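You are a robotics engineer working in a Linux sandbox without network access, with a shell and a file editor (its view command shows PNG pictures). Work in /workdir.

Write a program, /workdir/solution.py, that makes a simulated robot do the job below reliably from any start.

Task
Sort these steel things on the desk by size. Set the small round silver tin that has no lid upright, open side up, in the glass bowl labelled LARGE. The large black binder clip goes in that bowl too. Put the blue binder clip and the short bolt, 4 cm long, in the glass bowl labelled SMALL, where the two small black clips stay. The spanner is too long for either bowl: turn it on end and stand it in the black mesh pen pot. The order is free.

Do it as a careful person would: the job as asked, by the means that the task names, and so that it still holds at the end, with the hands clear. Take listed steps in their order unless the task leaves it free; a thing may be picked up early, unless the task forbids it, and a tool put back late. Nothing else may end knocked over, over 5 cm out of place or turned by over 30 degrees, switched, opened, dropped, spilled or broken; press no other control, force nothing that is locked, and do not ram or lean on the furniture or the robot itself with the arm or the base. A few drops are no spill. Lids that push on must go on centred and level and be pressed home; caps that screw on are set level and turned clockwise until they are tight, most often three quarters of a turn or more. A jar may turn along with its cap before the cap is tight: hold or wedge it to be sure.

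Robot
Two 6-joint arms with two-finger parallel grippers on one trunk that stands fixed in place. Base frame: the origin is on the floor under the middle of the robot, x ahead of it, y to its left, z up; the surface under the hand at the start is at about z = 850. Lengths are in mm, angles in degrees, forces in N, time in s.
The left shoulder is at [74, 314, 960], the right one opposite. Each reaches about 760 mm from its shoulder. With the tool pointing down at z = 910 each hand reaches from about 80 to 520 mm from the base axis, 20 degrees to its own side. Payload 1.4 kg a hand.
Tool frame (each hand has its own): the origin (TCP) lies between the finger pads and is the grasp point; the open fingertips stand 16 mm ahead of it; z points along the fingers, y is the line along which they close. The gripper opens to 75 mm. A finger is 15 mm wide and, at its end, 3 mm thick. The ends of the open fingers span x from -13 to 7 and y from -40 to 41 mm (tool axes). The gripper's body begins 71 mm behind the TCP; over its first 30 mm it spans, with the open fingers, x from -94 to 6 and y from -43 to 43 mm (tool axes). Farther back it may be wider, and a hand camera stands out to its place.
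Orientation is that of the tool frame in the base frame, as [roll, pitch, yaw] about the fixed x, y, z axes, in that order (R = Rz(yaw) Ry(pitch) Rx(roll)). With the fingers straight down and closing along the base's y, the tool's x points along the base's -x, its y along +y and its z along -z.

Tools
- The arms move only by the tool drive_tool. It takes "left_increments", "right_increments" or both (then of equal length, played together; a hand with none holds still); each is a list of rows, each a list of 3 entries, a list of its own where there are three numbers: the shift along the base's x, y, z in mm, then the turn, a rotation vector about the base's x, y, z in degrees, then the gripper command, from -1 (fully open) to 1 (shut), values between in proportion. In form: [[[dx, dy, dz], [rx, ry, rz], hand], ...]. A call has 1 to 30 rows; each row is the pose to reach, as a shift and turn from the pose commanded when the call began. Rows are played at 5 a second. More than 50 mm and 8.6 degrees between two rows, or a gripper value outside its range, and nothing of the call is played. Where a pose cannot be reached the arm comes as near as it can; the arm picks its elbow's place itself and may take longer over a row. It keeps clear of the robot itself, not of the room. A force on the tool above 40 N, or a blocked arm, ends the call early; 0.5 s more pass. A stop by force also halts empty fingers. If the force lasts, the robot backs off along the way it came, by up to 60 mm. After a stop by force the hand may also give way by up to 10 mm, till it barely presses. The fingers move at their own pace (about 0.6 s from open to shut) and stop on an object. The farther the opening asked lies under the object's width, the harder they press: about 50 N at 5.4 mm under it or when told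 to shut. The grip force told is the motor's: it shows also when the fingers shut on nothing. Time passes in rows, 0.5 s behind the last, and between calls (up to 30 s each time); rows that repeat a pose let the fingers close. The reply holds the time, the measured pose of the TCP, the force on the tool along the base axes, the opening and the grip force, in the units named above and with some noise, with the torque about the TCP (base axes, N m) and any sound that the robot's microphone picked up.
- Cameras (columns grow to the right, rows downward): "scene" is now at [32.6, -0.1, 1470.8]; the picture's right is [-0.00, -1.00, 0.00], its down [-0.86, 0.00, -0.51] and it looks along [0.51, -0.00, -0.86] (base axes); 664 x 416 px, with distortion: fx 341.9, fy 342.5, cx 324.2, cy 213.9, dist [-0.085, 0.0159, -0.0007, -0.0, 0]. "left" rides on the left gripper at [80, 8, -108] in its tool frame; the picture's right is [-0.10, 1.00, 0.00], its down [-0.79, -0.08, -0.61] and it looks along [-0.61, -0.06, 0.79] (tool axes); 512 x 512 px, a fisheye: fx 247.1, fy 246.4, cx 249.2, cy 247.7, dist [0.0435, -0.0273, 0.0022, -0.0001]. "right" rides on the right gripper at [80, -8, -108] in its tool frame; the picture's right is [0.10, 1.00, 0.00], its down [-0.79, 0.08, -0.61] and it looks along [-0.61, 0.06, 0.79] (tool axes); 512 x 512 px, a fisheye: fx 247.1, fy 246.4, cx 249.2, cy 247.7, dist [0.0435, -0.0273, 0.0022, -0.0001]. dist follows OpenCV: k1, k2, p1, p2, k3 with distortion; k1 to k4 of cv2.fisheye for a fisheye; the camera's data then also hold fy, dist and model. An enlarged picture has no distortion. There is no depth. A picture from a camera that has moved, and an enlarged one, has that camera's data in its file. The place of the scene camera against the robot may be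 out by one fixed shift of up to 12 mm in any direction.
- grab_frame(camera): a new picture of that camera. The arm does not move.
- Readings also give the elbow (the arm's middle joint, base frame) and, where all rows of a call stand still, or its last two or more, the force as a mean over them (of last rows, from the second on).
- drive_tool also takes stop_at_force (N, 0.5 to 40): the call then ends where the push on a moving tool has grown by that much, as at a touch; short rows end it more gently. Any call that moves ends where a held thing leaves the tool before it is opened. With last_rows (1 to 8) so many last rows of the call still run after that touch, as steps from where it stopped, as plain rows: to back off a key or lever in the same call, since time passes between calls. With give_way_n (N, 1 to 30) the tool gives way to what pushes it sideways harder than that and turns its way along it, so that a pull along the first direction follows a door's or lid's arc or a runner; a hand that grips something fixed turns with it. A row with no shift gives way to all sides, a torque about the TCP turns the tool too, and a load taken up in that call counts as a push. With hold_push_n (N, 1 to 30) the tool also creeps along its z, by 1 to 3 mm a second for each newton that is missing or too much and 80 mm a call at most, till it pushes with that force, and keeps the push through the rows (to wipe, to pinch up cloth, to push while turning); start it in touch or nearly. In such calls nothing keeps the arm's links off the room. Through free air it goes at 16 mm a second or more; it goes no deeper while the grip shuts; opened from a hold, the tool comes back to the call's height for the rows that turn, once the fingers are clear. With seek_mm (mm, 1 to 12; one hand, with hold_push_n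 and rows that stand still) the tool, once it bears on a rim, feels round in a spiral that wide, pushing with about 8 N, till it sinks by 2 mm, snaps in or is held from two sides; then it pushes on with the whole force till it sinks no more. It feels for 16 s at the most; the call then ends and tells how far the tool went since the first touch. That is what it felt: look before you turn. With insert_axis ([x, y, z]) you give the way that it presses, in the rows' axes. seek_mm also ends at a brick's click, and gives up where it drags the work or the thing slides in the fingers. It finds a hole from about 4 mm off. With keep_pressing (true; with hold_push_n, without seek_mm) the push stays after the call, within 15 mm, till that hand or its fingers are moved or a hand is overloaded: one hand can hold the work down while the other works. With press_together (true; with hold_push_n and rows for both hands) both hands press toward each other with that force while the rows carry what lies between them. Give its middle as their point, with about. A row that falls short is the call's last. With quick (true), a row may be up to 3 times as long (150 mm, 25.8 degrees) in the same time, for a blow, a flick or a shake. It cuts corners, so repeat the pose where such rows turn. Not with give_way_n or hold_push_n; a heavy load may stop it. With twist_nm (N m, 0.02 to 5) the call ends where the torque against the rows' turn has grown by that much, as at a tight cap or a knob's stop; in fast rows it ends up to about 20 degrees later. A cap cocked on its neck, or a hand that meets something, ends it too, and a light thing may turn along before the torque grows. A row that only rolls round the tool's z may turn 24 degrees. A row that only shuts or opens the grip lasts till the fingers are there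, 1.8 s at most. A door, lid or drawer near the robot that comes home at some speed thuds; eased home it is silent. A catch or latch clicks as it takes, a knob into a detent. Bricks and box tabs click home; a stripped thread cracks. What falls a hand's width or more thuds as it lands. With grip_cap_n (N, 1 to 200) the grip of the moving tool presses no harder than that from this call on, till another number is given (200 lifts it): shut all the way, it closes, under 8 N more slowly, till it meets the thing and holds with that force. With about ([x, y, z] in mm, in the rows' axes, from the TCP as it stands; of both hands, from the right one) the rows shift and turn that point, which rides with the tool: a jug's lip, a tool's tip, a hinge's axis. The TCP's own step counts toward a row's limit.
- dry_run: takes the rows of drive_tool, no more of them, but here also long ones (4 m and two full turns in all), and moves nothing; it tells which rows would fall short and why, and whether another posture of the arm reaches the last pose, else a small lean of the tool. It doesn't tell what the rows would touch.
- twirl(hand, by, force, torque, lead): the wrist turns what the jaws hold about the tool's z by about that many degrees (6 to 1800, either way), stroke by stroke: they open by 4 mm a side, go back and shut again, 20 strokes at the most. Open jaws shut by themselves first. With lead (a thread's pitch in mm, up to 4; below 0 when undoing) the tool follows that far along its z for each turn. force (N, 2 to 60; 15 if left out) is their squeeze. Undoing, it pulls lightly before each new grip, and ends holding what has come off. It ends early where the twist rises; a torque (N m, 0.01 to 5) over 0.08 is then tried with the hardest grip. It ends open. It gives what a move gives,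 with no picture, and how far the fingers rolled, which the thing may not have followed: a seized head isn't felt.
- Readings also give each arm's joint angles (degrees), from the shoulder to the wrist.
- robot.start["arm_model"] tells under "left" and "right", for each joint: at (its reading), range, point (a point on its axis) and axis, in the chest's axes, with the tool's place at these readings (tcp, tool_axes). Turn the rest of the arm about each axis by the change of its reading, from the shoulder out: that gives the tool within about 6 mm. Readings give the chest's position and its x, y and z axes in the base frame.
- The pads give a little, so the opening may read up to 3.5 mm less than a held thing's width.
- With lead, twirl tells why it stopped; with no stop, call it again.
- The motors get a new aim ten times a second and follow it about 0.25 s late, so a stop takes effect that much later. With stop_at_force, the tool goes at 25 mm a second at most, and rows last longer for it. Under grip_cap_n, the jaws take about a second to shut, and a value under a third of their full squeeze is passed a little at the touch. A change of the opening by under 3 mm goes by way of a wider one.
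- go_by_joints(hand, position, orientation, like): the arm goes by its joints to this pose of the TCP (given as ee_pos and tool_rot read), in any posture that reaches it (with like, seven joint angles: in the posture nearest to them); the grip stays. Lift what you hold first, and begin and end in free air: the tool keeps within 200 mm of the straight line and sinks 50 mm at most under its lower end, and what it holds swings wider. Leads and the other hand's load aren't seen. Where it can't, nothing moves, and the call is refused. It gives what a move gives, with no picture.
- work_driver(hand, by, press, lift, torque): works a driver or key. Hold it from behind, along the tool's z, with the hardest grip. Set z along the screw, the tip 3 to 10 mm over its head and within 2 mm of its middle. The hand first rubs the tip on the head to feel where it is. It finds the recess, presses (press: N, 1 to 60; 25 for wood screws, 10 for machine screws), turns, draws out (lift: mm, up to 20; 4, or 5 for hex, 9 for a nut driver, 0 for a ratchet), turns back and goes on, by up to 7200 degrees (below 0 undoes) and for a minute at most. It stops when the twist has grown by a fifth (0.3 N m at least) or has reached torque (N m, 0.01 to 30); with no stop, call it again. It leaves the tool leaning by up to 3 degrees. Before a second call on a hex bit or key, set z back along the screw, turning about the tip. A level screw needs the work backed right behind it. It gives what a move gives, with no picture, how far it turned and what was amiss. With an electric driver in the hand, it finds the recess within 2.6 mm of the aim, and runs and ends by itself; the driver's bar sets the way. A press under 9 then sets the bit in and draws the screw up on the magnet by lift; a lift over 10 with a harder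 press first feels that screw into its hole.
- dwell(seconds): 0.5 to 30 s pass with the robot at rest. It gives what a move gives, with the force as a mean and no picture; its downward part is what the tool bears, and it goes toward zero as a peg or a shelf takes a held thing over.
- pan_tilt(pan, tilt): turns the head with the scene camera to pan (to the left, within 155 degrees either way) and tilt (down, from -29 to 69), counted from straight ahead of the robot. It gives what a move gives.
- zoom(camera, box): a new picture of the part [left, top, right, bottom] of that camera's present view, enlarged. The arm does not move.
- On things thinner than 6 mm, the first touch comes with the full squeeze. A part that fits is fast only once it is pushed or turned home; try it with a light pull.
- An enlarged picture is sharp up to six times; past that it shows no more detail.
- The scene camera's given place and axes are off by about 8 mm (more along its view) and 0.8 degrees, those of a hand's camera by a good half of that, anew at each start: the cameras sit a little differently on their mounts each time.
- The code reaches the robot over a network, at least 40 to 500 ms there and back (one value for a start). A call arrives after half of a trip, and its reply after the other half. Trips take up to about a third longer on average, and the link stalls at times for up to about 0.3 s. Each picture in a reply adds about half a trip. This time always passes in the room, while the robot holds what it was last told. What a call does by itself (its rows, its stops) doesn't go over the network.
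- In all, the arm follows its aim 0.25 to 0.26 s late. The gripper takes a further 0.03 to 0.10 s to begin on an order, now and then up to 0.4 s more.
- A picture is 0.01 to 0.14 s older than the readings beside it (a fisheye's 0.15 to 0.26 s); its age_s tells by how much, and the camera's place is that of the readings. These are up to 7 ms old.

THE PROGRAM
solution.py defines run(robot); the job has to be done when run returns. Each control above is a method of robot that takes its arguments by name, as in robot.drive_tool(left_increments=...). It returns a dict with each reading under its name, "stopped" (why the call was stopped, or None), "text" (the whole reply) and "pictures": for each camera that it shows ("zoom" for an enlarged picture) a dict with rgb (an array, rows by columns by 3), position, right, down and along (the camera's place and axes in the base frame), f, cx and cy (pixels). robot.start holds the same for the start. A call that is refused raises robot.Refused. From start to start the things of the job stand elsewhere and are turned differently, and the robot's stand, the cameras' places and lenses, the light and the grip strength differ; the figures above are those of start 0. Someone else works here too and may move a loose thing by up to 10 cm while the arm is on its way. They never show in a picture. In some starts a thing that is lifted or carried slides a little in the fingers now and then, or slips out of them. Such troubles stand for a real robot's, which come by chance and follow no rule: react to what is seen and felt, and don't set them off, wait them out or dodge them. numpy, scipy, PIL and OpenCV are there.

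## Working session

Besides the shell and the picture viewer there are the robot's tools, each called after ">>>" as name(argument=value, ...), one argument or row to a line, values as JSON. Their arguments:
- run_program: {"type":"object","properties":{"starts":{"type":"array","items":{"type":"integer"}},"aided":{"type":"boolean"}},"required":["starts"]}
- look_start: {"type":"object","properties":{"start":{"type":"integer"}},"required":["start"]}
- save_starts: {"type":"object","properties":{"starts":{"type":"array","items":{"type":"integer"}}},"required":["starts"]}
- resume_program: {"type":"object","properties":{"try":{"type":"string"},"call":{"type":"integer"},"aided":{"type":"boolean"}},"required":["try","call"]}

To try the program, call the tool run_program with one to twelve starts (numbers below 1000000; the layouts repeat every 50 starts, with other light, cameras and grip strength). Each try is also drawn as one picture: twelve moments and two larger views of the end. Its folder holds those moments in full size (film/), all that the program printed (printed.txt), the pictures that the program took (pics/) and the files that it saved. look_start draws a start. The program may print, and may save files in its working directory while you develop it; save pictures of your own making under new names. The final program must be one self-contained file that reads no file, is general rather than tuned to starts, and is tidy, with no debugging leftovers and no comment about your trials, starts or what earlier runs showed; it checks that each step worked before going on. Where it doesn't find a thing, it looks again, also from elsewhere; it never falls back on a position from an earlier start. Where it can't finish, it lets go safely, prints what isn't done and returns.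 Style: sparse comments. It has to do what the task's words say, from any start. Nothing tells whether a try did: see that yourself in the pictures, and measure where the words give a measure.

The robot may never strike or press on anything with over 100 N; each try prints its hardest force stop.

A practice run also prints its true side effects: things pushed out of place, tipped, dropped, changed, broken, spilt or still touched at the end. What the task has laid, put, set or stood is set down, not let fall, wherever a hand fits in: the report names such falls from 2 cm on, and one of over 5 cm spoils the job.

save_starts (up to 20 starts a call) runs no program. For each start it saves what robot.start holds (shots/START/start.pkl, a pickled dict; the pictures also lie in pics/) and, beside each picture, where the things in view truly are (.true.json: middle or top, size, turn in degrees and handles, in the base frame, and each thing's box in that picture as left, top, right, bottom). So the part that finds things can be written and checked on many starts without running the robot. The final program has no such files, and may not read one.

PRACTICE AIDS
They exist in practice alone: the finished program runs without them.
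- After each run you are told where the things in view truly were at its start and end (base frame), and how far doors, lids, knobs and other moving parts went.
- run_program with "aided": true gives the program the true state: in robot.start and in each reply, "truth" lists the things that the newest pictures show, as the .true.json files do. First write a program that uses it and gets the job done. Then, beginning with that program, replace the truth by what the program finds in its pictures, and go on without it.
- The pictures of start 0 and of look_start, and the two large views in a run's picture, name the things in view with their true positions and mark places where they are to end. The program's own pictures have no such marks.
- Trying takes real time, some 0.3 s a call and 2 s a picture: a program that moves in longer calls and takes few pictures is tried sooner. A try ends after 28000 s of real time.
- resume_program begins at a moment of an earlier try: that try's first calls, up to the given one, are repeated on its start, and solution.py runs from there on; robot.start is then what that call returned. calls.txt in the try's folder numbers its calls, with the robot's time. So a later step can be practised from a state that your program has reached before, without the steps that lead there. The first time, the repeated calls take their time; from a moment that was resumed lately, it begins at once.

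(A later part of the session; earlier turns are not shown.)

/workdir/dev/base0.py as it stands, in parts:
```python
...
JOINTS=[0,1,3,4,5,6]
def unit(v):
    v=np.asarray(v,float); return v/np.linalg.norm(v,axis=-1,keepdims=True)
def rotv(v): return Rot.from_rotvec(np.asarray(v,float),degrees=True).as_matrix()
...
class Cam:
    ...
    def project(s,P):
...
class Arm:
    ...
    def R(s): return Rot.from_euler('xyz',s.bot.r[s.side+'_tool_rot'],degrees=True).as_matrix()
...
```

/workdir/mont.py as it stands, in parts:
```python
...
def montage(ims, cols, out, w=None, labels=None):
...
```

>>> run_program(
  starts=[0,1,3],
  aided=true,
)

```text
start 0: the program ran to its end; ended at 208 s after 110 calls; force stops 0; side effects: none; picture: runs/004_start0/film.png
truly, at the start (base frame, mm): silver disc tin middle [476.0, 340.0, 859.0], turned -1.0 degrees; LARGE bowl top [548.0, 189.0, 856.0], turned -7.0 degrees; large binder clip middle [389.0, 251.0, 857.0], turned 139.0 degrees; glass bowl middle [548.0, 189.0, 878.0], turned -7.0 degrees; blue binder clip middle [440.0, -184.0, 854.0], turned 117.0 degrees; glass bowl middle [541.0, -74.0, 878.0], turned -109.0 degrees; small bolt middle [370.0, -88.0, 856.0], turned -162.0 degrees; spanner middle [371.0, 133.0, 854.0], turned 92.0 degrees; pen pot middle [503.0, 60.0, 899.0], turned 6.0 degrees; blue binder clip lever middle [425.0, -191.0, 855.0], turned to -0.0 degrees (shut 0.0, open 160.0); blue binder clip lever middle [425.0, -191.0, 852.0], turned to -0.0 degrees (shut 0.0, open 160.0); blue binder clip jaw middle [440.0, -184.0, 856.0], turned to -0.0 degrees (shut 0.0, open 38.0); small binder clip jaw middle [555.0, -94.0, 867.0], turned to -0.0 degrees (shut 0.0, open 38.0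); usb stick middle [650.0, -500.0, 854.0], turned -65.0 degrees; large binder clip jaw middle [389.0, 250.0, 860.0], turned to -0.0 degrees (shut 0.0, open 38.0); large binder clip lever middle [371.0, 229.0, 857.0], turned to -0.0 degrees (shut 0.0, open 160.0)
truly, at the end (base frame, mm): silver disc tin middle [476.0, 340.0, 859.0], turned -1.0 degrees; LARGE bowl top [548.0, 189.0, 856.0], turned -7.0 degrees; large binder clip middle [389.0, 251.0, 857.0], turned 139.0 degrees; glass bowl middle [548.0, 189.0, 878.0], turned -7.0 degrees; blue binder clip middle [440.0, -184.0, 854.0], turned 117.0 degrees; glass bowl middle [541.0, -74.0, 878.0], turned -109.0 degrees; small bolt middle [370.0, -88.0, 856.0], turned -162.0 degrees; spanner middle [371.0, 133.0, 854.0], turned 92.0 degrees; pen pot middle [503.0, 60.0, 899.0], turned 6.0 degrees; large binder clip jaw middle [389.0, 250.0, 860.0], turned to -0.0 degrees (shut 0.0, open 38.0); large binder clip lever middle [371.0, 229.0, 857.0], turned to -0.0 degrees (shut 0.0, open 160.0); large binder clip lever middle [371.0, 229.0, 852.0], turned to -0.0 degrees (shut 0.0, open 160.0); blue binder clip lever middle [425.0, -191.0, 855.0], turned to -0.0 degrees (shut 0.0, open 160.0); blue binder clip lever middle [425.0, -191.0, 852.0], turned to -0.0 degrees (shut 0.0, open 160.0); blue binder clip jaw middle [440.0, -184.0, 856.0], turned to -0.0 degrees (shut 0.0, open 38.0); pick-up magnet middle [640.0, 470.0, 872.0], turned -90.0 degrees
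truly, parts that move: blue binder clip lever turns from 0 (shut) to 160 (open) degrees: -0 at the start, -0 to -0 on the way, -0 at the end; blue binder clip lever turns from 0 (shut) to 160 (open) degrees: -0 at the start, -0 to -0 on the way, -0 at the end; blue binder clip jaw turns from 0 (shut) to 38 (open) degrees: -0 at the start, -0 to -0 on the way, -0 at the end; small binder clip jaw turns from 0 (shut) to 38 (open) degrees: -0 at the start, -0 to -0 on the way, -0 at the end; large binder clip jaw turns from 0 (shut) to 38 (open) degrees: -0 at the start, -0 to -0 on the way, -0 at the end; large binder clip lever turns from 0 (shut) to 160 (open) degrees: -0 at the start, -0 to -0 on the way, -0 at the end; large binder clip lever turns from 0 (shut) to 160 (open) degrees: -0 at the start, -0 to -0 on the way, -0 at the end; large binder clip lever turns from 0 (shut) to 160 (open) degrees: -0 at the start, -0 to -0 on the way, -0 at the end
] [ 0.7 -1.1 -3.9] [ 0.3  0.3 -0.2] None [ 0.3 -0.3 -0.4] [ 0.04 -0.04 -0.04]
left [ 451.  116. 1032.] [ 0.1 -1.1  0.6] [0.1 1.7 0.7] None [-0.2 -0.4  0.4] [-0.08 -0.02 -0.09]
left [ 510.  199. 1061.] [-1.5  0.3  6.7] [ 0.3 -1.3 -0.2] None [-0.2 -0.4 -0.2] [-0.06  0.05 -0.06]
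left [ 414.  188. 1077.] [ 1.5  0.8 -4.9] [-0.5  1.4 -0.5] None [ 0.1 -0.1 -0.1] [ 0.04  0.01 -0.  ]
left [ 511.  211. 1028.] [-3.6  1.9  3.2] [ 0.5 -0.5  0.3] None [-0.  -0.2  0.2] [ 0.05 -0.04 -0.1 ]
left [ 406.   37. 1069.] [4.9 0.1 1.6] [ 0.5 -1.   0.3] None [-0.1 -0.  -0.1] [0.05 0.04 0.02]
left [ 392.  114. 1063.] [-1.5 -3.7 -4.9] [0.4 0.5 0.7] None [ 0.2  0.1 -0. ] [-0.09 -0.05  0.06]
left [ 496.  137. 1030.] [-2.2  0.1  4.7] [-0.4 -0.7 -1. ] None [ 0.  -0.1  0.4] [-0.   -0.05 -0.01]
left [ 429.   12. 1030.] [ 2.7  1.6 -7.7] [-0.   1.   0.1] None [ 0.1 -0.1  0.7] [-0.08  0.02 -0.06]
right [ 457. -142. 1045.] [ 1.3 -0.4  1.3] [ 0.9 -0.4 -0.3] None [-0.1 -0.3 -0.4] [-0.01  0.1  -0.03]
right [ 503.  -60. 1036.] [-0.3 -1.3  3.8] [-0.4 -0.8 -0.3] None [-0.2 -0.1 -0.4] [0.   0.06 0.08]
right [ 471.  -77. 1037.] [-0.1  1.7 -9.6] [-0.7  1.7  0.4] None [ 0.  -0.1  0.7] [ 0.01 -0.13 -0.03]
right [ 400. -185. 1023.] [0.3 1.  0.9] [-1.3 -0.   0.2] None [-0.1  0.   0.5] [-0.05 -0.1   0.1 ]
right [ 440. -235. 1036.] [ 0.5 -1.4  0.7] [ 0.7  0.7 -0.3] None [-0.5 -0.1  0.1] [0.01 0.07 0.05]
right [ 492.  -13. 1047.] [-0.5 -1.5  7.4] [-0.7 -0.7 -0.4] None [ 0.1 -0.   0.1] [-0.01  0.01 -0.03]
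right [ 423.  -19. 1078.] [ 64.5  11.1 -19.8] [ 55.7  24.1 -94. ] None [-0.   0.2 -0.5] [-0.07  0.06  0.09]
right [ 408. -223. 1040.] [-13.7  -5.3  -7.9] [-3.6  1.  -1.1] None [-0.1  0.1  0.2] [0.06 0.03 0.07]
right [ 516. -261. 1057.] [-2.8 -1.9  4.8] [-0.2 -0.9  0.1] None [ 0.2  0.  -0.2] [ 0.03  0.03 -0.02]
right [ 429. -107. 1040.] [ 5.3 -1.9 -5.8] [-0.6  0.5 -0.1] None [ 0.1 -0.3 -0.3] [-0.06  0.06 -0.03]
right [ 432. -122. 1054.] [-1.5  3.   0.6] [ 0.1  1.7 -0.3] None [ 0.  -0.4  0.1] [-0.09 -0.02  0.01]
right [ 391. -202. 1087.] [0.9 3.6 1.7] [ 0.2 -0.7  0.7] None [ 0.1 -0.2  0.7] [ 0.02 -0.09  0.05]
right [ 407. -161. 1052.] [-3.5 -4.   2.2] [-0.3  0.2  0.2] None [ 0.2 -0.1  0.2] [-0.03 -0.05 -0.06]
right [ 453.  -66. 1062.] [ 1.1 -2.4  1.6] [ 0.2 -0.2 -0.3] None [ 0.2 -0.6 -0.4] [-0.03  0.08 -0.1 ]
right [ 413.  -33. 1085.] [ 2.1  1.7 -7.4] [-0.4  1.   0. ] None [ 0.5 -0.1  0.2] [ 0.04 -0.03 -0.01]
right [ 405.  -23. 1027.] [-1.4 -0.2  8. ] [ 1.2 -0.5 -0. ] None [-0.1  0.2 -0. ] [-0.    0.04  0.08]

start 1: the program ran to its end; ended at 189 s after 110 calls; force stops 0; side effects: none; picture: runs/004_start1/film.png
truly, at the start (base frame, mm): silver disc tin middle [507.0, 287.0, 859.0], turned -125.0 degrees; LARGE bowl top [549.0, 126.0, 856.0], turned 74.0 degrees; large binder clip middle [454.0, 84.0, 857.0], turned 56.0 degrees; glass bowl middle [549.0, 126.0, 878.0], turned 74.0 degrees; blue binder clip middle [459.0, -289.0, 854.0], turned 103.0 degrees; glass bowl middle [540.0, -270.0, 878.0], turned 1.0 degrees; small bolt middle [507.0, -129.0, 856.0], turned 110.0 degrees; spanner middle [382.0, 20.0, 854.0], turned -110.0 degrees; pen pot middle [570.0, -10.0, 899.0], turned -80.0 degrees; blue binder clip lever middle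 [443.0, -293.0, 855.0], turned to -0.0 degrees (shut 0.0, open 160.0); blue binder clip lever middle [443.0, -293.0, 852.0], turned to -0.0 degrees (shut 0.0, open 160.0); blue binder clip jaw middle [459.0, -289.0, 856.0], turned to -0.0 degrees (shut 0.0, open 38.0); small binder clip jaw middle [553.0, -250.0, 867.0], turned to -0.0 degrees (shut 0.0, open 38.0); pick-up magnet middle [640.0, 420.0, 872.0], turned -90.0 degrees; foam screen wiper middle [680.0, -470.0, 865.0]; kitchen scale tare button middle [664.0, 495.0, 869.0], slid to -0.0 (shut 0.0, open 2.0)
truly, at the end (base frame, mm): silver disc tin middle [507.0, 287.0, 859.0], turned -125.0 degrees; LARGE bowl top [549.0, 126.0, 856.0], turned 74.0 degrees; large binder clip middle [454.0, 84.0, 857.0], turned 56.0 degrees; glass bowl middle [549.0, 126.0, 878.0], turned 74.0 degrees; blue binder clip middle [459.0, -289.0, 854.0], turned 103.0 degrees; glass bowl middle [540.0, -270.0, 878.0], turned 1.0 degrees; small bolt middle [507.0, -129.0, 856.0], turned 110.0 degrees; spanner middle [382.0, 20.0, 854.0], turned -110.0 degrees; pen pot middle [570.0, -10.0, 899.0], turned -80.0 degrees; blue binder clip lever middle [443.0, -293.0, 855.0], turned to -0.0 degrees (shut 0.0, open 160.0); blue binder clip lever middle [443.0, -293.0, 852.0], turned to -0.0 degrees (shut 0.0, open 160.0); blue binder clip jaw middle [459.0, -289.0, 856.0], turned to -0.0 degrees (shut 0.0, open 38.0); small binder clip jaw middle [545.0, -271.0, 862.0], turned to -0.0 degrees (shut 0.0, open 38.0); pick-up magnet middle [640.0, 420.0, 872.0], turned -90.0 degrees; small binder clip jaw middle [553.0, -250.0, 867.0], turned to -0.0 degrees (shut 0.0, open 38.0); usb stick middle [650.0, -550.0, 854.0], turned -65.0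 degrees
truly, parts that move: blue binder clip lever turns from 0 (shut) to 160 (open) degrees: -0 at the start, -0 to -0 on the way, -0 at the end; blue binder clip lever turns from 0 (shut) to 160 (open) degrees: -0 at the start, -0 to -0 on the way, -0 at the end; blue binder clip jaw turns from 0 (shut) to 38 (open) degrees: -0 at the start, -0 to -0 on the way, -0 at the end; small binder clip jaw turns from 0 (shut) to 38 (open) degrees: -0 at the start, -0 to -0 on the way, -0 at the end; kitchen scale tare button slides from 0 (shut) to 2 (open) mm: -0 at the start, -0 to -0 on the way, -0 at the end; large binder clip jaw turns from 0 (shut) to 38 (open) degrees: -0 at the start, -0 to -0 on the way, -0 at the end; small binder clip jaw turns from 0 (shut) to 38 (open) degrees: -0 at the start, -0 to -0 on the way, -0 at the end; small binder clip jaw turns from 0 (shut) to 38 (open) degrees: -0 at the start, -0 to -0 on the way, -0 at the end
76. 1044.] [ 1.4 -2.2 -6.3] [ 0.5  0.8 -0.1] None [-0.  -0.6 -0.2] [ 0.09  0.02 -0.02]
left [ 451.  116. 1032.] [-0.5 -0.1  0.1] [0.  1.9 0.5] None [ 0.2 -0.1  0.4] [-0.1  -0.06  0.01]
left [ 510.  199. 1061.] [-0.9 -0.3  7.8] [ 0.1 -1.7 -0.3] None [ 0.4 -0.4 -0.2] [-0.06 -0.04 -0.01]
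left [ 414.  188. 1077.] [ 1.2  0.7 -6.4] [ 0.1  1.6 -0.1] None [0.4 0.2 0.2] [ 0.02 -0.01  0.07]
left [ 511.  211. 1028.] [-5.1  0.5  4.1] [-0.4 -0.8  0.4] None [ 0.2 -0.1  0.1] [-0.04  0.   -0.02]
left [ 406.   37. 1069.] [ 6.1  1.6 -0.5] [ 0.3 -0.8 -0.2] None [0.4 0.  0.2] [-0.03 -0.03  0.04]
left [ 392.  114. 1063.] [-0.5 -3.1 -3.5] [0.5 0.9 0.5] None [-0.1 -0.4  0.3] [-0.01 -0.06  0.02]
left [ 496.  137. 1030.] [-1.9 -0.6  5. ] [-0.1 -1.3 -0.5] None [ 0.1  0.  -0.2] [ 0.06 -0.01  0.03]
left [ 429.   12. 1030.] [ 1.7  2.  -7.8] [ 0.3  0.6 -0.1] None [ 0.3 -0.3 -0. ] [-0.01  0.01 -0.03]
right [ 457. -142. 1045.] [-1.5 -1.5  3.2] [ 0.6 -0.  -0.2] None [0.3 0.  0.1] [ 0.08 -0.05 -0.1 ]
right [ 503.  -60. 1036.] [ 1.3 -2.2  1.8] [-0.2 -0.6 -0.1] None [ 0.1  0.3 -0.3] [ 0.   -0.01  0.08]
right [ 471.  -77. 1037.] [ 2.   1.9 -8.8] [-0.5  1.5  0.2] None [ 0.4 -0.1  0.1] [-0.03  0.01 -0.06]
right [ 400. -185. 1023.] [-0.   1.3  2. ] [-1.4 -0.2  0.4] None [0.  0.  0.3] [0.02 0.02 0.02]
right [ 440. -235. 1036.] [-0.9 -0.7  1.1] [ 0.6  0.8 -0.6] None [ 0.2  0.2 -0. ] [0.01 0.02 0.01]
right [ 492.  -13. 1047.] [ 0.9 -2.1  5.3] [-1.  -0.9 -0.1] None [ 0.2 -0.2  0.2] [ 0.    0.05 -0.02]
right [ 423.  -19. 1078.] [ 53.1   3.  -20.8] [ 52.8  25.5 -96.6] None [ 0.2 -0.   0.2] [ 0.03 -0.11  0.04]
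right [ 408. -223. 1040.] [-0.1  3.7 -7.7] [-0.5  0.3  0.2] None [-0.1  0.   0. ] [-0.04  0.05 -0.02]
right [ 516. -261. 1057.] [-3.4 -2.   4.3] [ 0.  -0.7 -0.3] None [ 0.4 -0.3  0. ] [-0.03 -0.07 -0.  ]
right [ 429. -107. 1040.] [ 4.6 -2.4 -5.4] [-0.8  0.4  0.3] None [-0.   0.   0.2] [-0.   -0.   -0.02]
right [ 432. -122. 1054.] [-0.8  2.1  0. ] [ 0.2  1.5 -0.3] None [-0.1 -0.1  0.4] [ 0.1  -0.01 -0.06]
right [ 391. -202. 1087.] [1.4 2.6 2.2] [ 0.  -0.8  0.8] None [0.1 0.1 0.2] [ 0.01  0.05 -0.01]
right [ 407. -161. 1052.] [-3.6 -2.9  2.9] [-0.2  0.   0.3] None [0.1 0.1 0.2] [-0.03 -0.05  0.03]
right [ 453.  -66. 1062.] [ 0.9 -3.1  1.7] [ 0.4 -0.2 -0.3] None [ 0.1 -0.3 -0.2] [-0.04  0.04 -0.05]
right [ 413.  -33. 1085.] [ 2.2  1.4 -8. ] [-0.3  1.  -0.3] None [-0.2  0.   0.2] [-0.01  0.06  0.02]
right [ 405.  -23. 1027.] [-2.2  1.1  8.9] [ 1.4 -0.4  0.1] None [ 0.2 -0.1 -0.2] [-0.01  0.05 -0.01]

start 3: the program ran to its end; ended at 187 s after 110 calls; force stops 0; side effects: none; picture: runs/004_start3/film.png
truly, at the start (base frame, mm): silver disc tin middle [536.0, 367.0, 859.0], turned 171.0 degrees; LARGE bowl top [594.0, 156.0, 856.0], turned 122.0 degrees; large binder clip middle [440.0, 173.0, 857.0], turned -135.0 degrees; glass bowl middle [594.0, 156.0, 878.0], turned 122.0 degrees; blue binder clip middle [483.0, -212.0, 854.0], turned -166.0 degrees; glass bowl middle [578.0, -250.0, 878.0], turned -180.0 degrees; small bolt middle [503.0, -150.0, 856.0], turned 28.0 degrees; spanner middle [454.0, 37.0, 854.0], turned -115.0 degrees; pen pot middle [626.0, 6.0, 899.0], turned -79.0 degrees; blue binder clip jaw middle [483.0, -212.0, 856.0], turned to -0.0 degrees (shut 0.0, open 38.0); foam screen wiper middle [730.0, -470.0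, 865.0]; large binder clip jaw middle [441.0, 172.0, 860.0], turned to -0.0 degrees (shut 0.0, open 38.0); pick-up magnet middle [690.0, 420.0, 872.0], turned -90.0 degrees; usb stick middle [700.0, -550.0, 854.0], turned -65.0 degrees; kitchen scale tare button middle [714.0, 495.0, 869.0], slid to -0.0 (shut 0.0, open 2.0); large binder clip lever middle [460.0, 153.0, 857.0], turned to -0.0 degrees (shut 0.0, open 160.0)
truly, at the end (base frame, mm): silver disc tin middle [536.0, 367.0, 859.0], turned 171.0 degrees; LARGE bowl top [594.0, 156.0, 856.0], turned 122.0 degrees; large binder clip middle [440.0, 173.0, 857.0], turned -135.0 degrees; glass bowl middle [594.0, 156.0, 878.0], turned 122.0 degrees; blue binder clip middle [483.0, -212.0, 854.0], turned -166.0 degrees; glass bowl middle [578.0, -250.0, 878.0], turned -180.0 degrees; small bolt middle [503.0, -150.0, 856.0], turned 28.0 degrees; spanner middle [454.0, 37.0, 854.0], turned -115.0 degrees; pen pot middle [626.0, 6.0, 899.0], turned -79.0 degrees; blue binder clip lever middle [487.0, -228.0, 855.0], turned to -0.0 degrees (shut 0.0, open 160.0); blue binder clip lever middle [487.0, -228.0, 852.0], turned to -0.0 degrees (shut 0.0, open 160.0); blue binder clip jaw middle [483.0, -212.0, 856.0], turned to -0.0 degrees (shut 0.0, open 38.0); large binder clip jaw middle [441.0, 172.0, 860.0], turned to -0.0 degrees (shut 0.0, open 38.0); large binder clip lever middle [460.0, 153.0, 857.0], turned to -0.0 degrees (shut 0.0, open 160.0); large binder clip lever middle [460.0, 153.0, 852.0], turned to -0.0 degrees (shut 0.0, open 160.0); pick-up magnet middle [690.0, 420.0, 872.0], turned -90.0 degrees
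truly, parts that move: blue binder clip jaw turns from 0 (shut) to 38 (open) degrees: -0 at the start, -0 to -0 on the way, -0 at the end; large binder clip jaw turns from 0 (shut) to 38 (open) degrees: -0 at the start, -0 to -0 on the way, -0 at the end; kitchen scale tare button slides from 0 (shut) to 2 (open) mm: -0 at the start, -0 to -0 on the way, -0 at the end; large binder clip lever turns from 0 (shut) to 160 (open) degrees: -0 at the start, -0 to -0 on the way, -0 at the end; large binder clip lever turns from 0 (shut) to 160 (open) degrees: -0 at the start, -0 to -0 on the way, -0 at the end; large binder clip lever turns from 0 (shut) to 160 (open) degrees: -0 at the start, -0 to -0 on the way, -0 at the end; blue binder clip lever turns from 0 (shut) to 160 (open) degrees: -0 at the start, -0 to -0 on the way, -0 at the end; blue binder clip lever turns from 0 (shut) to 160 (open) degrees: -0 at the start, -0 to -0 on the way, -0 at the end
] [ 0.5 -2.  -4.9] [0.3 0.8 0.1] None [ 0.  -0.4  0.1] [ 0.03  0.01 -0.06]
left [ 451.  116. 1032.] [0.4 0.9 1.2] [-0.1  2.   0.8] None [ 0.2 -0.2 -0.2] [ 0.07 -0.   -0.  ]
left [ 510.  199. 1061.] [-1.9 -0.4  8.1] [ 0.3 -1.7 -0.3] None [ 0.  -0.2 -0.2] [-0.06  0.06 -0.04]
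left [ 414.  188. 1077.] [ 2.6 -0.4 -6. ] [-0.2  1.6 -0.4] None [ 0.3  0.1 -0.1] [ 0.01 -0.03  0.07]
left [ 511.  211. 1028.] [-4.4  0.7  4.8] [-0.  -1.2  0.4] None [-0.  -0.1 -0.8] [0.09 0.18 0.03]
left [ 406.   37. 1069.] [ 3.6  3.4 -1.7] [ 0.1 -0.6 -0.5] None [ 0.2 -0.5 -0.2] [-0.04  0.03  0.04]
left [ 392.  114. 1063.] [ 0.2 -3.9 -2.8] [0.2 0.8 0.8] None [ 0.  -0.2  0. ] [-0.1   0.04  0.02]
left [ 496.  137. 1030.] [-1.9 -1.9  4.6] [-0.4 -0.9 -1.1] None [ 0.2 -0.9 -0.1] [-0.05  0.02  0.01]
left [ 429.   12. 1030.] [ 1.7  3.5 -7.5] [ 0.2  0.9 -0.1] None [ 0.7 -0.3  0.6] [-0.11 -0.11  0.06]
right [ 457. -142. 1045.] [-0.2 -0.4  3.4] [ 1.2 -0.3 -0.1] None [ 0.4 -0.5 -0.1] [-0.01 -0.06 -0.09]
right [ 503.  -60. 1036.] [ 2.4 -3.   2.3] [-0.6 -0.5 -0.3] None [-0.   0.1  0. ] [ 0.03 -0.1   0.01]
right [ 471.  -77. 1037.] [ -1.1   2.4 -10.2] [-0.2  1.5  0.1] None [ 0.5 -0.1 -0.2] [ 0.02  0.03 -0.05]
right [ 400. -185. 1023.] [1.2 0.1 2.2] [-1.6 -0.1  0.6] None [ 0.5 -0.1  0.1] [ 0.03 -0.03 -0.06]
right [ 440. -235. 1036.] [-0.5  0.4  0.8] [ 1.   0.5 -0.4] None [ 0.  -0.3 -0.5] [-0.04  0.05  0.03]
right [ 492.  -13. 1047.] [ 1.1 -2.6  4.1] [-0.9 -0.8  0.1] None [ 0.1 -0.   0.3] [-0.01  0.    0.08]
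right [ 423.  -19. 1078.] [ 75.4  16.7 -35.7] [ 56.7  25.8 -96.7] None [ 0.4 -0.5 -0.7] [-0.07  0.05 -0.  ]
right [ 408. -223. 1040.] [-23.6 -10.4   8.9] [-3.5  0.8 -1.1] None [ 0.  -0.  -0.4] [0.03 0.06 0.01]
right [ 516. -261. 1057.] [-1.4 -1.1  4.6] [-0.1 -1.1 -0.2] None [0.  0.2 0.4] [ 0.05 -0.1   0.03]
right [ 429. -107. 1040.] [ 2.7 -2.5 -6.2] [-0.4  0.6  0.1] None [-0.2  0.3 -0.6] [0.03 0.05 0.04]
right [ 432. -122. 1054.] [-0.1  1.  -0.5] [ 0.4  1.8 -0.3] None [ 0.1 -0.3 -0.3] [-0.06  0.02  0.  ]
right [ 391. -202. 1087.] [1.1 4.5 3. ] [ 0.  -0.5  1.2] None [ 0.3 -0.5 -0.4] [-0.04 -0.04  0.01]
right [ 407. -161. 1052.] [-4.  -4.3  3.2] [-0.7 -0.2  0.1] None [ 0.3 -0.4 -0.1] [ 0.02 -0.01 -0.05]
right [ 453.  -66. 1062.] [ 1.3 -3.5  0.4] [ 0.1 -0.3 -0.5] None [ 0.1  0.1 -0.3] [-0.03  0.04  0.06]
right [ 413.  -33. 1085.] [ 3.2  2.8 -7.8] [0.1 1.1 0.4] None [-0.3 -0.3  0.2] [-0.03 -0.03  0.02]
right [ 405.  -23. 1027.] [-3.   0.3  8.1] [ 1.5 -0.4 -0.6] None [-0.1 -0.4 -0. ] [-0.   -0.    0.07]
```

```bash
cd /workdir; ls runs runs/*start1; cat runs/*4_start0/printed.txt
```

```text
runs:
002_start1
003_start0
004_start0
004_start1
004_start3

runs/002_start1:
pics

runs/004_start1:
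calls.txt
film
film.png
log.pkl
pics
printed.txt
solution.py
left [ 390.  165. 1052.] [-4.4  1.1 -1.2] [-0.8  0.7  0.2] None [-0.  -0.2 -0. ] [-0.06 -0.    0.04]
left [ 412.  115. 1044.] [ 5.  -2.   2.5] [ 0.8  0.1 -0.7] None [ 0.1  0.3 -0.2] [0.02 0.11 0.12]
left [ 422.  150. 1046.] [ 0.3 -0.6 -4. ] [0.4 1.2 0.5] None [ 0.2 -0.1 -0.1] [-0.02  0.05  0.05]
left [ 405.  118. 1030.] [0.8 1.1 0.9] [-0.6  0.2 -0. ] None [ 0.  -0.3  0.1] [-0.02 -0.07 -0.01]
left [ 569.  156. 1036.] [-6.  -0.8  5. ] [-0.7  0.5 -0.7] None [ 0.3  0.1 -0.5] [ 0.02  0.03 -0.04]
left [ 433.  190. 1057.] [ 8.2 -0.8 -3.9] [ 1.2  0.  -0.4] None [0.1 0.1 0.5] [-0.09 -0.03  0.04]
left [ 483.   78. 1066.] [-3.8  2.7  1.2] [0.3 0.  0.6] None [-0.1 -0.3 -0.1] [-0.02  0.08 -0.08]
left [ 484.   76. 1044.] [ 0.7 -1.1 -3.9] [ 0.3  0.3 -0.2] None [ 0.3 -0.3 -0.4] [ 0.04 -0.04 -0.04]
left [ 451.  116. 1032.] [ 0.1 -1.1  0.6] [0.1 1.7 0.7] None [-0.2 -0.4  0.4] [-0.08 -0.02 -0.09]
left [ 510.  199. 1061.] [-1.5  0.3  6.7] [ 0.3 -1.3 -0.2] None [-0.2 -0.4 -0.2] [-0.06  0.05 -0.06]
left [ 414.  188. 1077.] [ 1.5  0.8 -4.9] [-0.5  1.4 -0.5] None [ 0.1 -0.1 -0.1] [ 0.04  0.01 -0.  ]
left [ 511.  211. 1028.] [-3.6  1.9  3.2] [ 0.5 -0.5  0.3] None [-0.  -0.2  0.2] [ 0.05 -0.04 -0.1 ]
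left [ 406.   37. 1069.] [4.9 0.1 1.6] [ 0.5 -1.   0.3] None [-0.1 -0.  -0.1] [0.05 0.04 0.02]
left [ 392.  114. 1063.] [-1.5 -3.7 -4.9] [0.4 0.5 0.7] None [ 0.2  0.1 -0. ] [-0.09 -0.05  0.06]
left [ 496.  137. 1030.] [-2.2  0.1  4.7] [-0.4 -0.7 -1. ] None [ 0.  -0.1  0.4] [-0.   -0.05 -0.01]
left [ 429.   12. 1030.] [ 2.7  1.6 -7.7] [-0.   1.   0.1] None [ 0.1 -0.1  0.7] [-0.08  0.02 -0.06]
right [ 457. -142. 1045.] [ 1.3 -0.4  1.3] [ 0.9 -0.4 -0.3] None [-0.1 -0.3 -0.4] [-0.01  0.1  -0.03]
right [ 503.  -60. 1036.] [-0.3 -1.3  3.8] [-0.4 -0.8 -0.3] None [-0.2 -0.1 -0.4] [0.   0.06 0.08]
right [ 471.  -77. 1037.] [-0.1  1.7 -9.6] [-0.7  1.7  0.4] None [ 0.  -0.1  0.7] [ 0.01 -0.13 -0.03]
right [ 400. -185. 1023.] [0.3 1.  0.9] [-1.3 -0.   0.2] None [-0.1  0.   0.5] [-0.05 -0.1   0.1 ]
right [ 440. -235. 1036.] [ 0.5 -1.4  0.7] [ 0.7  0.7 -0.3] None [-0.5 -0.1  0.1] [0.01 0.07 0.05]
right [ 492.  -13. 1047.] [-0.5 -1.5  7.4] [-0.7 -0.7 -0.4] None [ 0.1 -0.   0.1] [-0.01  0.01 -0.03]
right [ 423.  -19. 1078.] [ 64.5  11.1 -19.8] [ 55.7  24.1 -94. ] None [-0.   0.2 -0.5] [-0.07  0.06  0.09]
right [ 408. -223. 1040.] [-13.7  -5.3  -7.9] [-3.6  1.  -1.1] None [-0.1  0.1  0.2] [0.06 0.03 0.07]
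right [ 516. -261. 1057.] [-2.8 -1.9  4.8] [-0.2 -0.9  0.1] None [ 0.2  0.  -0.2] [ 0.03  0.03 -0.02]
right [ 429. -107. 1040.] [ 5.3 -1.9 -5.8] [-0.6  0.5 -0.1] None [ 0.1 -0.3 -0.3] [-0.06  0.06 -0.03]
right [ 432. -122. 1054.] [-1.5  3.   0.6] [ 0.1  1.7 -0.3] None [ 0.  -0.4  0.1] [-0.09 -0.02  0.01]
right [ 391. -202. 1087.] [0.9 3.6 1.7] [ 0.2 -0.7  0.7] None [ 0.1 -0.2  0.7] [ 0.02 -0.09  0.05]
right [ 407. -161. 1052.] [-3.5 -4.   2.2] [-0.3  0.2  0.2] None [ 0.2 -0.1  0.2] [-0.03 -0.05 -0.06]
right [ 453.  -66. 1062.] [ 1.1 -2.4  1.6] [ 0.2 -0.2 -0.3] None [ 0.2 -0.6 -0.4] [-0.03  0.08 -0.1 ]
right [ 413.  -33. 1085.] [ 2.1  1.7 -7.4] [-0.4  1.   0. ] None [ 0.5 -0.1  0.2] [ 0.04 -0.03 -0.01]
right [ 405.  -23. 1027.] [-1.4 -0.2  8. ] [ 1.2 -0.5 -0. ] None [-0.1  0.2 -0. ] [-0.    0.04  0.08]
```

```bash
cd /workdir; cat > dev/a1.py <<'E'
import sys; sys.path.insert(0,'/workdir'); sys.path.insert(0,'/workdir/dev')
from base0 import *; from mont import montage
log=pickle.load(open('runs/004_start1/log.pkl','rb'))
pics=[e for e in log if e[0]=='pic']
montage([e[4]['rgb'][...,::-1] for e in pics if e[3]=='calib'][::3][:9],3,'v/a.png',440)
dr=[e for e in log if e[0]=='drive' and e[1]=='right']
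for e in dr[6:11]: print(len(e[2]),np.round(e[2][-1][0]),np.round(e[2][-1][1]),e[4]['right_joint angles'],e[4]['clock'],[ (k,v) for k,v in e[4].items() if k not in log[0][1] ])
E
python3 dev/a1.py
```

```text
13 [ 41. -52.  10.] [-31. -13.  42.] [19.4, 13.1, 0.0, 80.2, 66.3, 102.1, -45.7] 127.1 [("right joints allow a turn about the tool's z of", [170.0, -70.0])]
26 [ 52. 223.  10.] [ 56.  15. -77.] [26.2, 39.7, 0.0, 40.1, 69.8, 79.8, 53.4] 134.4 [("right joints allow a turn about the tool's z of", [60.0, -30.0])]
29 [-69.  -4.  26.] [-63. -34. 121.] [29.9, 50.3, 0.0, 15.7, 85.3, 84.0, 29.2] 137.8 [('right hand out of reach, approached as far as the arm can', "row 7 (row 7: the arm can't take that pose from this posture; short by 3.0 mm and 7.0 degrees)"), ("right joints allow a turn about the tool's z of", [90.0, 0.0])]
19 [ -68. -207.  -17.] [-33.  -9.  50.] [18.4, 8.9, 0.0, 83.7, 68.3, 91.5, -41.0] 143.7 [("right joints allow a turn about the tool's z of", [170.0, -70.0])]
7 [108. -41.  24.] [-6. -9. 13.] [10.0, 21.9, 0.0, 64.0, 66.4, 91.0, -63.2] 147.1 [("right joints allow a turn about the tool's z of", [190.0, -50.0])]
```

View /workdir/v/a.png

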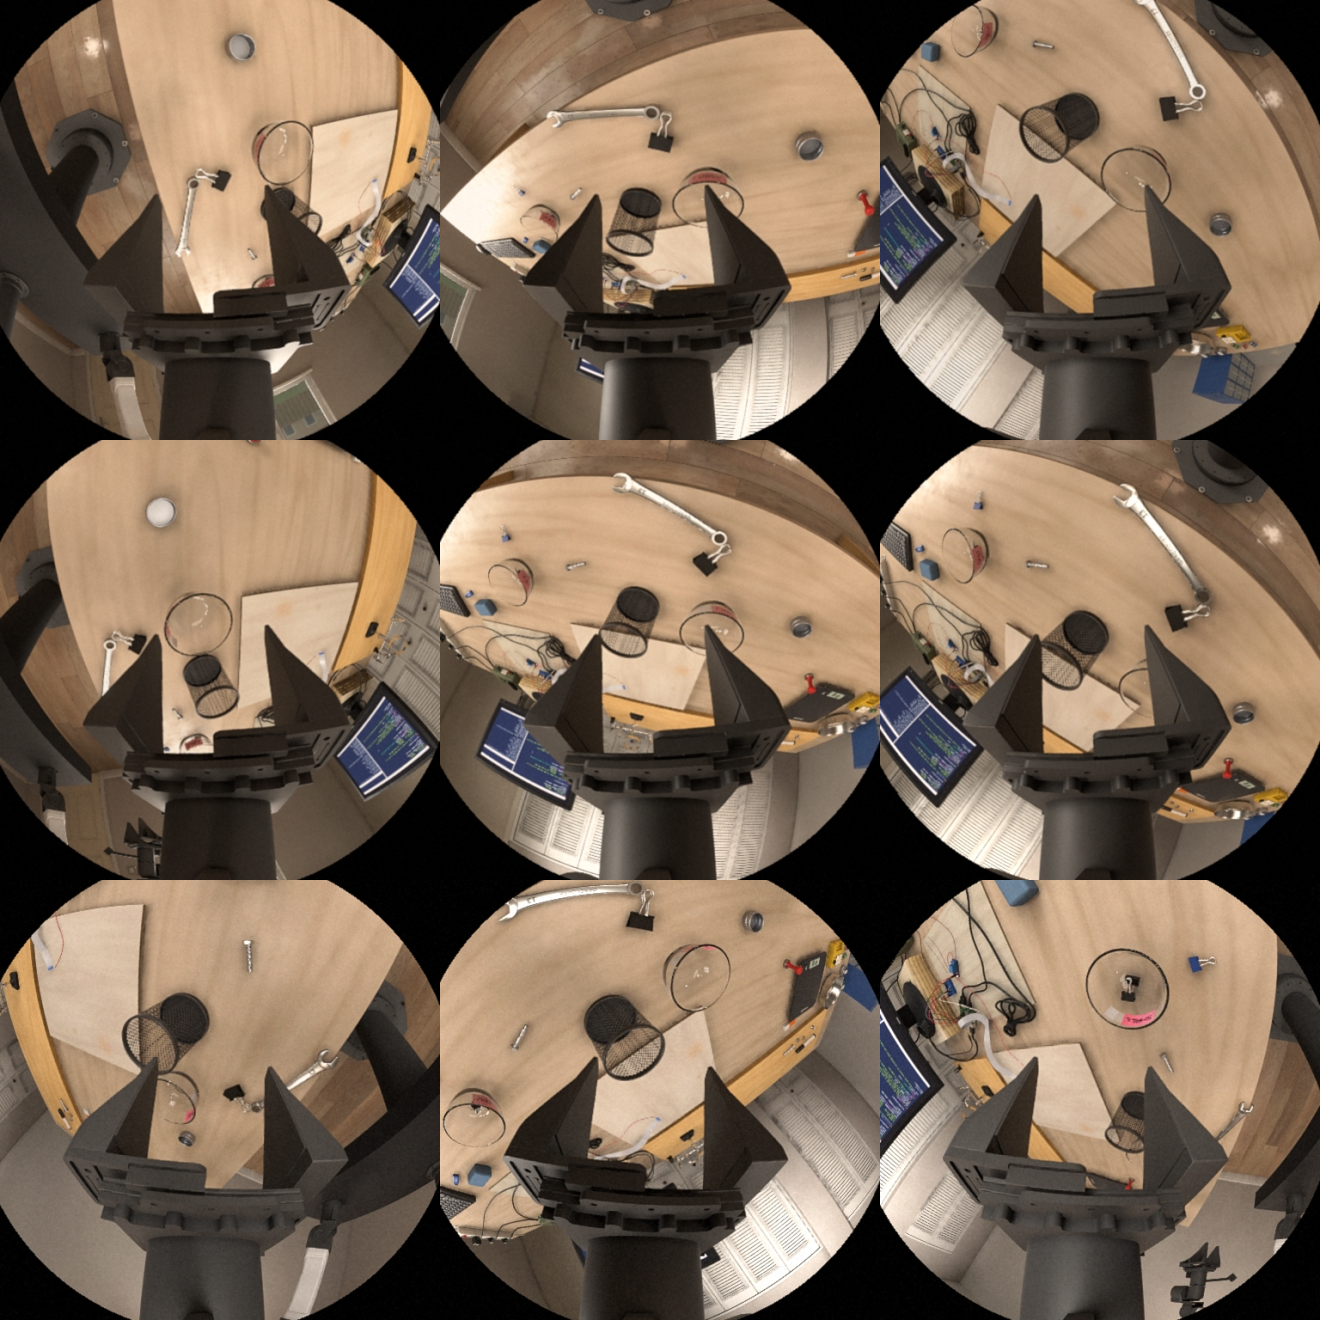

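```bash
cd /workdir; cat > dev/a2.py <<'E'
import sys; sys.path.insert(0,'/workdir'); sys.path.insert(0,'/workdir/dev')
from base0 import *; from mont import montage
import copy
from scipy.optimize import least_squares
from scipy.ndimage import map_coordinates, gaussian_filter, gaussian_filter1d
def circle(c,r,n=90):
    a=np.arange(n)*2*np.pi/n
    return np.asarray(c,float)+r*np.stack([np.cos(a),np.sin(a),0*a],1)
def moved(cam,x):
    c=copy.copy(cam); c.p=cam.p+x[:3]; c.R=rotv(x[3:6])@cam.R; return c
def lum(cam): return np.log(cam.rgb.astype(np.float32).mean(2)+8)
def ridge_points(cam,L,c,r,width,reach,n=90):
    P=circle(c,r,n); u=cam.project(P)
    t=unit(np.roll(u,-1,0)-np.roll(u,1,0)); nn=np.stack([t[:,1],-t[:,0]],1)
    w=max(width*cam.f[0]/np.linalg.norm(P.mean(0)-cam.p),1.6)
    K=int(np.ceil(reach+2*w))*2; s=np.arange(-K,K+1)/2
    pr=0
    for o in(-1,0,1):
        g=u[:,None]+s[None,:,None]*nn[:,None]+o*t[:,None]
        pr=pr+map_coordinates(L,[g[...,1],g[...,0]],order=1,cval=np.nan)/3
    pr=gaussian_filter1d(pr,w/2,axis=1); d=int(round(2*w))
    resp=np.minimum(pr[:,:-2*d],pr[:,2*d:])*.6+.2*(pr[:,:-2*d]+pr[:,2*d:])-pr[:,d:-d]; s=s[d:-d]
    resp=np.nan_to_num(resp,nan=-1); resp[:,np.abs(s)>reach]=-1
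    k=np.clip(resp.argmax(1),1,len(s)-2); i=np.arange(n)
    a,b,cc=resp[i,k-1],resp[i,k],resp[i,k+1]
    off=s[k]+.25*np.clip((a-cc)/(a-2*b+cc-1e-9),-1,1)
    ok=(b>0.15)&(a>-1)&(cc>-1)
    return P[ok],(u+off[:,None]*nn)[ok],nn[ok]
if __name__=='__main__':
  for run in ['004_start0','004_start1','004_start3']:
    log=pickle.load(open(f'runs/{run}/log.pkl','rb'))
    tr=log[0][1]['truth']
    bowls=[t['centre'][:2] for t in tr if t['name']=='glass bowl']; pot=[t['centre'][:2] for t in tr if t['name']=='pen pot'][0]
    tiles=[Cam(e[4]) for e in log if e[0]=='pic' and e[3]=='tile']; Ls=[lum(c) for c in tiles]
    rings=[([*b,904.5],51,3) for b in bowls]+[([*pot,946],38,4.5)]
    x=np.zeros(6); ex=np.zeros(3)
    for reach in (30,20,10,5,3,2):
        obs=[(c,k,)+ridge_points(moved(c,x),L,*r,reach) for c,L in zip(tiles,Ls) for k,r in enumerate(rings)]
        def res(z):
            out=[]
            for c,k,P,u,n in obs:
                if len(P)<20: continue
                out.append(((moved(c,z).project(P)-u)*n).sum(1))
            return np.concatenate(out+[z[:3]/30,z[3:]/3])
        r=least_squares(res,x,loss='cauchy',f_scale=max(reach/6,.5)); x=r.x
    print(run,x.round(2),np.median(np.abs(r.fun)),len(r.fun))
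    # ortho
    X,Y=np.meshgrid(np.arange(850,250,-1.),np.arange(600,-600,-1.),indexing='ij'); P=np.stack([X,Y,0*X+850],-1)
    M=np.zeros(X.shape+(3,),np.float32); W=np.zeros(X.shape,np.float32)
    for c in tiles:
        u=moved(c,x).project(P).astype(np.float32); h,w=c.rgb.shape[:2]
        wt=np.clip(np.minimum(np.minimum(u[...,0],w-1-u[...,0]),np.minimum(u[...,1],h-1-u[...,1])),0,40)**2
        M+=cv2.remap(c.rgb,u[...,0],u[...,1],cv2.INTER_LINEAR)*wt[...,None]; W+=wt
    M/=W[...,None]+1e-6
    pickle.dump((M,W>0,x,rings),open(f'runs/{run}/map.pkl','wb'))
    if run=='004_start1':
        l=np.log(M.mean(2)+8); hp=gaussian_filter(l,1.2)-gaussian_filter(l,10)
        montage([M[...,::-1].astype(np.uint8),np.clip(128+hp*2500,0,255).astype(np.uint8)],1,'v/a.png')
E
python3 dev/a2.py
```

```text
004_start0 [16.84 -6.2  -4.49 -0.4   0.56  0.45] 0.189159778208545 345
004_start1 [11.82 -3.56 10.59  0.52  0.44 -0.64] 0.15816277849123977 315
004_start3 [-18.4   -7.95  27.02  -0.27   1.32   0.26] 0.15104510641082253 301
```

View /workdir/v/a.png

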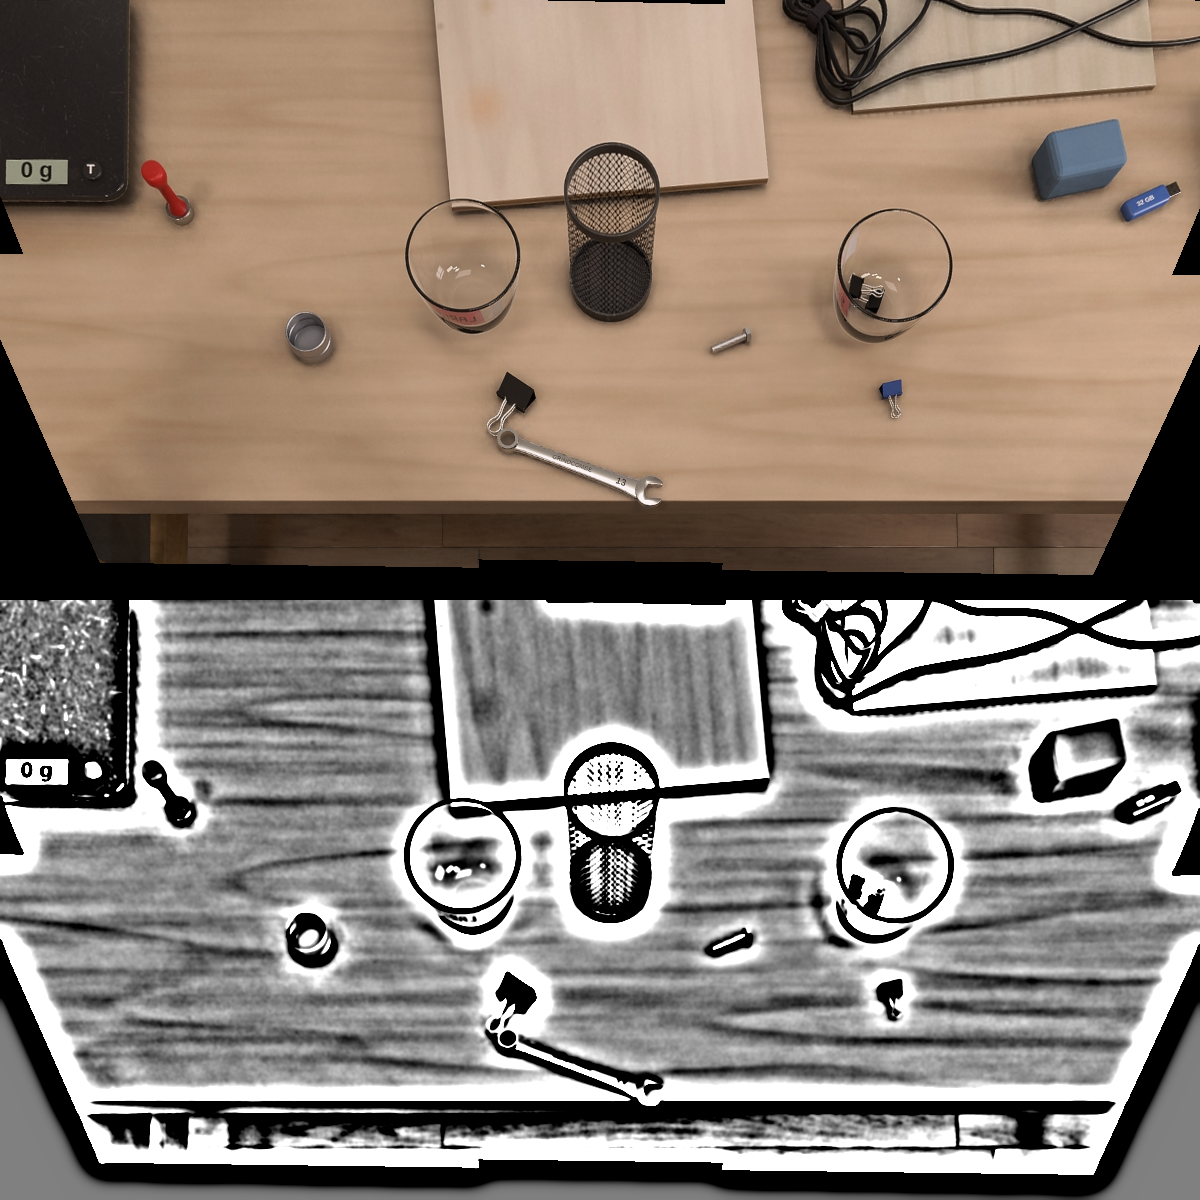

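```bash
cd /workdir; cat > dev/a3.py <<'E'
from a2 import *
def gripmask(rgbs):
    g=np.max([r.mean(2) for r in rgbs],0); s=np.std([r.mean(2) for r in rgbs],0)
    m=(np.percentile([r.mean(2) for r in rgbs],80,axis=0)<95)
    m=cv2.morphologyEx(m.astype(np.uint8),cv2.MORPH_OPEN,np.ones((3,3)))
    m[345:]=1
    return cv2.dilate(m,np.ones((9,9)))>0
def about(cam,x,tcp):
    c=copy.copy(cam); R=rotv(x[3:6]); c.p=tcp+x[:3]+R@(cam.p-tcp); c.R=R@cam.R; return c
def samp(I,u,cv=0): return map_coordinates(I,[u[...,1],u[...,0]],order=1,cval=cv)
def hp(l,m):
    m=m.astype(np.float32); g=lambda a,s:cv2.GaussianBlur(a,(0,0),s)
    return (g(l*m,1.5)/(g(m,1.5)+1e-4)-g(l*m,8)/(g(m,8)+1e-4))*m
X,Y=np.meshgrid(np.arange(850,250,-1.),np.arange(600,-600,-1.),indexing='ij'); PP=np.stack([X,Y,0*X+850],-1)
out=[];vis=[]
for run in ['004_start0','004_start1','004_start3']:
    log=pickle.load(open(f'runs/{run}/log.pkl','rb'))
    M,W,xs,rings=pickle.load(open(f'runs/{run}/map.pkl','rb'))
    tr=log[0][1]['truth']
    blue=[t['centre'] for t in tr if t['name']=='blue binder clip'][0]; big=[t['centre'] for t in tr if t['name']=='large binder clip'][0]
    tin=[t['centre'] for t in tr if t['name']=='silver disc tin'][0]
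    for side in('left','right'):
        es=[e for e in log if e[0]=='pic' and e[1]==side]
        gm=gripmask([e[4]['rgb'] for e in es]); gmf=gm.astype(np.float32)
        for e in es:
            cam=Cam(e[4]); L=lum(cam); tcp=np.array(e[5][side+'_ee_pos'])
            bh=cv2.morphologyEx(L,cv2.MORPH_BLACKHAT,np.ones((7,7))); bh=np.minimum(bh,.5)*(~gm)
            bh=cv2.GaussianBlur(bh,(0,0),2)-cv2.GaussianBlur(bh,(0,0),7)
            dark=cv2.GaussianBlur(((L<np.log(75))&~gm).astype(np.float32),(0,0),2)
            P=np.vstack([circle(c,r,40) for c,r,w in rings])
            D=np.vstack([circle([*rings[2][0][:2],853],28,12),circle(big,5,6),circle(blue,2,4)])
            g=np.arange(-8,8.1,1.); G=np.stack(np.meshgrid(g,g,g),-1).reshape(-1,3); Rs=rotv(G)
            Q=np.einsum('nji,kj->nki',Rs,np.vstack([P,D])-tcp)+tcp
            u=cam.project(Q); sc=samp(bh,u[:,:len(P)]).sum(1)+.15*samp(dark,u[:,len(P):]).sum(1)
            x=np.r_[0,0,0,G[sc.argmax()]]
            for reach in (7,5,4,3,2,1.5,1.5):
                obs=[]
                for r in rings:
                    Pk,uk,nk=ridge_points(about(cam,x,tcp),L,*r,reach,60); ok=samp(gmf,uk,1)<.5
                    obs.append((Pk[ok],uk[ok],nk[ok]))
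                Pk,uk,nk=[np.vstack(o) for o in zip(*obs)]
                # point features
                pts=[]
                for c,rad,f in ((blue,14,lambda I:(I[...,2]>I[...,0]*1.15)),(big,26,lambda I:I.mean(2)<70)):
                    cc=about(cam,x,tcp); a=np.arange(-rad,rad+.1,.5); A,B=np.meshgrid(a,a); Pg=np.stack([c[0]+A,c[1]+B,0*A+c[2]-1],-1)
                    ug=cc.project(Pg).astype(np.float32)
                    if samp(gmf,ug,1).max()>0 or unit(np.array(c)-cc.p)[2]>-.5: continue
                    m=f(cv2.remap(cam.rgb,ug[...,0],ug[...,1],1).astype(float))
                    if m.sum()>400: pts.append((np.array(c)-[0,0,1],cc.project(Pg[m].mean(0))))
                def res(z):
                    c=about(cam,z,tcp)
                    return np.concatenate([((c.project(Pk)-uk)*nk).sum(1),z[:3]/30]+[(c.project(a)-b)*.7 for a,b in pts])
                r=least_squares(res,x,loss='cauchy',f_scale=max(reach/4,.4)); x=r.x
            sd=np.sqrt(np.diag(np.linalg.inv(r.jac.T@r.jac)))*.4
            cnt=[len(o[0]) for o in obs]
            Rt=Rot.from_euler('xyz',e[5][side+'_tool_rot'],degrees=True).as_matrix()
            out.append(dict(run=run,side=side,x=x,sd=sd,cnt=cnt,med=np.median(np.abs(r.fun)),q=np.array(e[5][side+'_joint angles'])[JOINTS],tcp=tcp,R=Rt,H=r.jac.T@r.jac/.16,model=log[0][1]['arm_model'][side],cam={k:v for k,v in e[4].items() if k!='rgb'}))
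            if run=='004_start1' or 0: print(side,x.round(1),'tool',(Rt.T@x[:3]).round(1),(Rt.T@x[3:]).round(1),'sd',sd[:3].max().round(1),sd[3:].max().round(1),cnt,out[-1]['med'].round(2),out[-1]['q'].round())
pickle.dump(out,open('dev/poses.pkl','wb'))
E
cd dev; ln -sfn ../runs runs; cd ..; PYTHONPATH=dev python3 dev/a3.py
```

```text
Traceback (most recent call last):
  File "/workdir/dev/a3.py", line 1, in <module>
    from a2 import *
  File "/workdir/dev/a2.py", line 2, in <module>
    from base0 import *; from mont import montage
    ^^^^^^^^^^^^^^^^^^^
  File "/workdir/dev/base0.py", line 1, in <module>
    import numpy as np, cv2, pickle, time
ModuleNotFoundError: No module named 'cv2'
```

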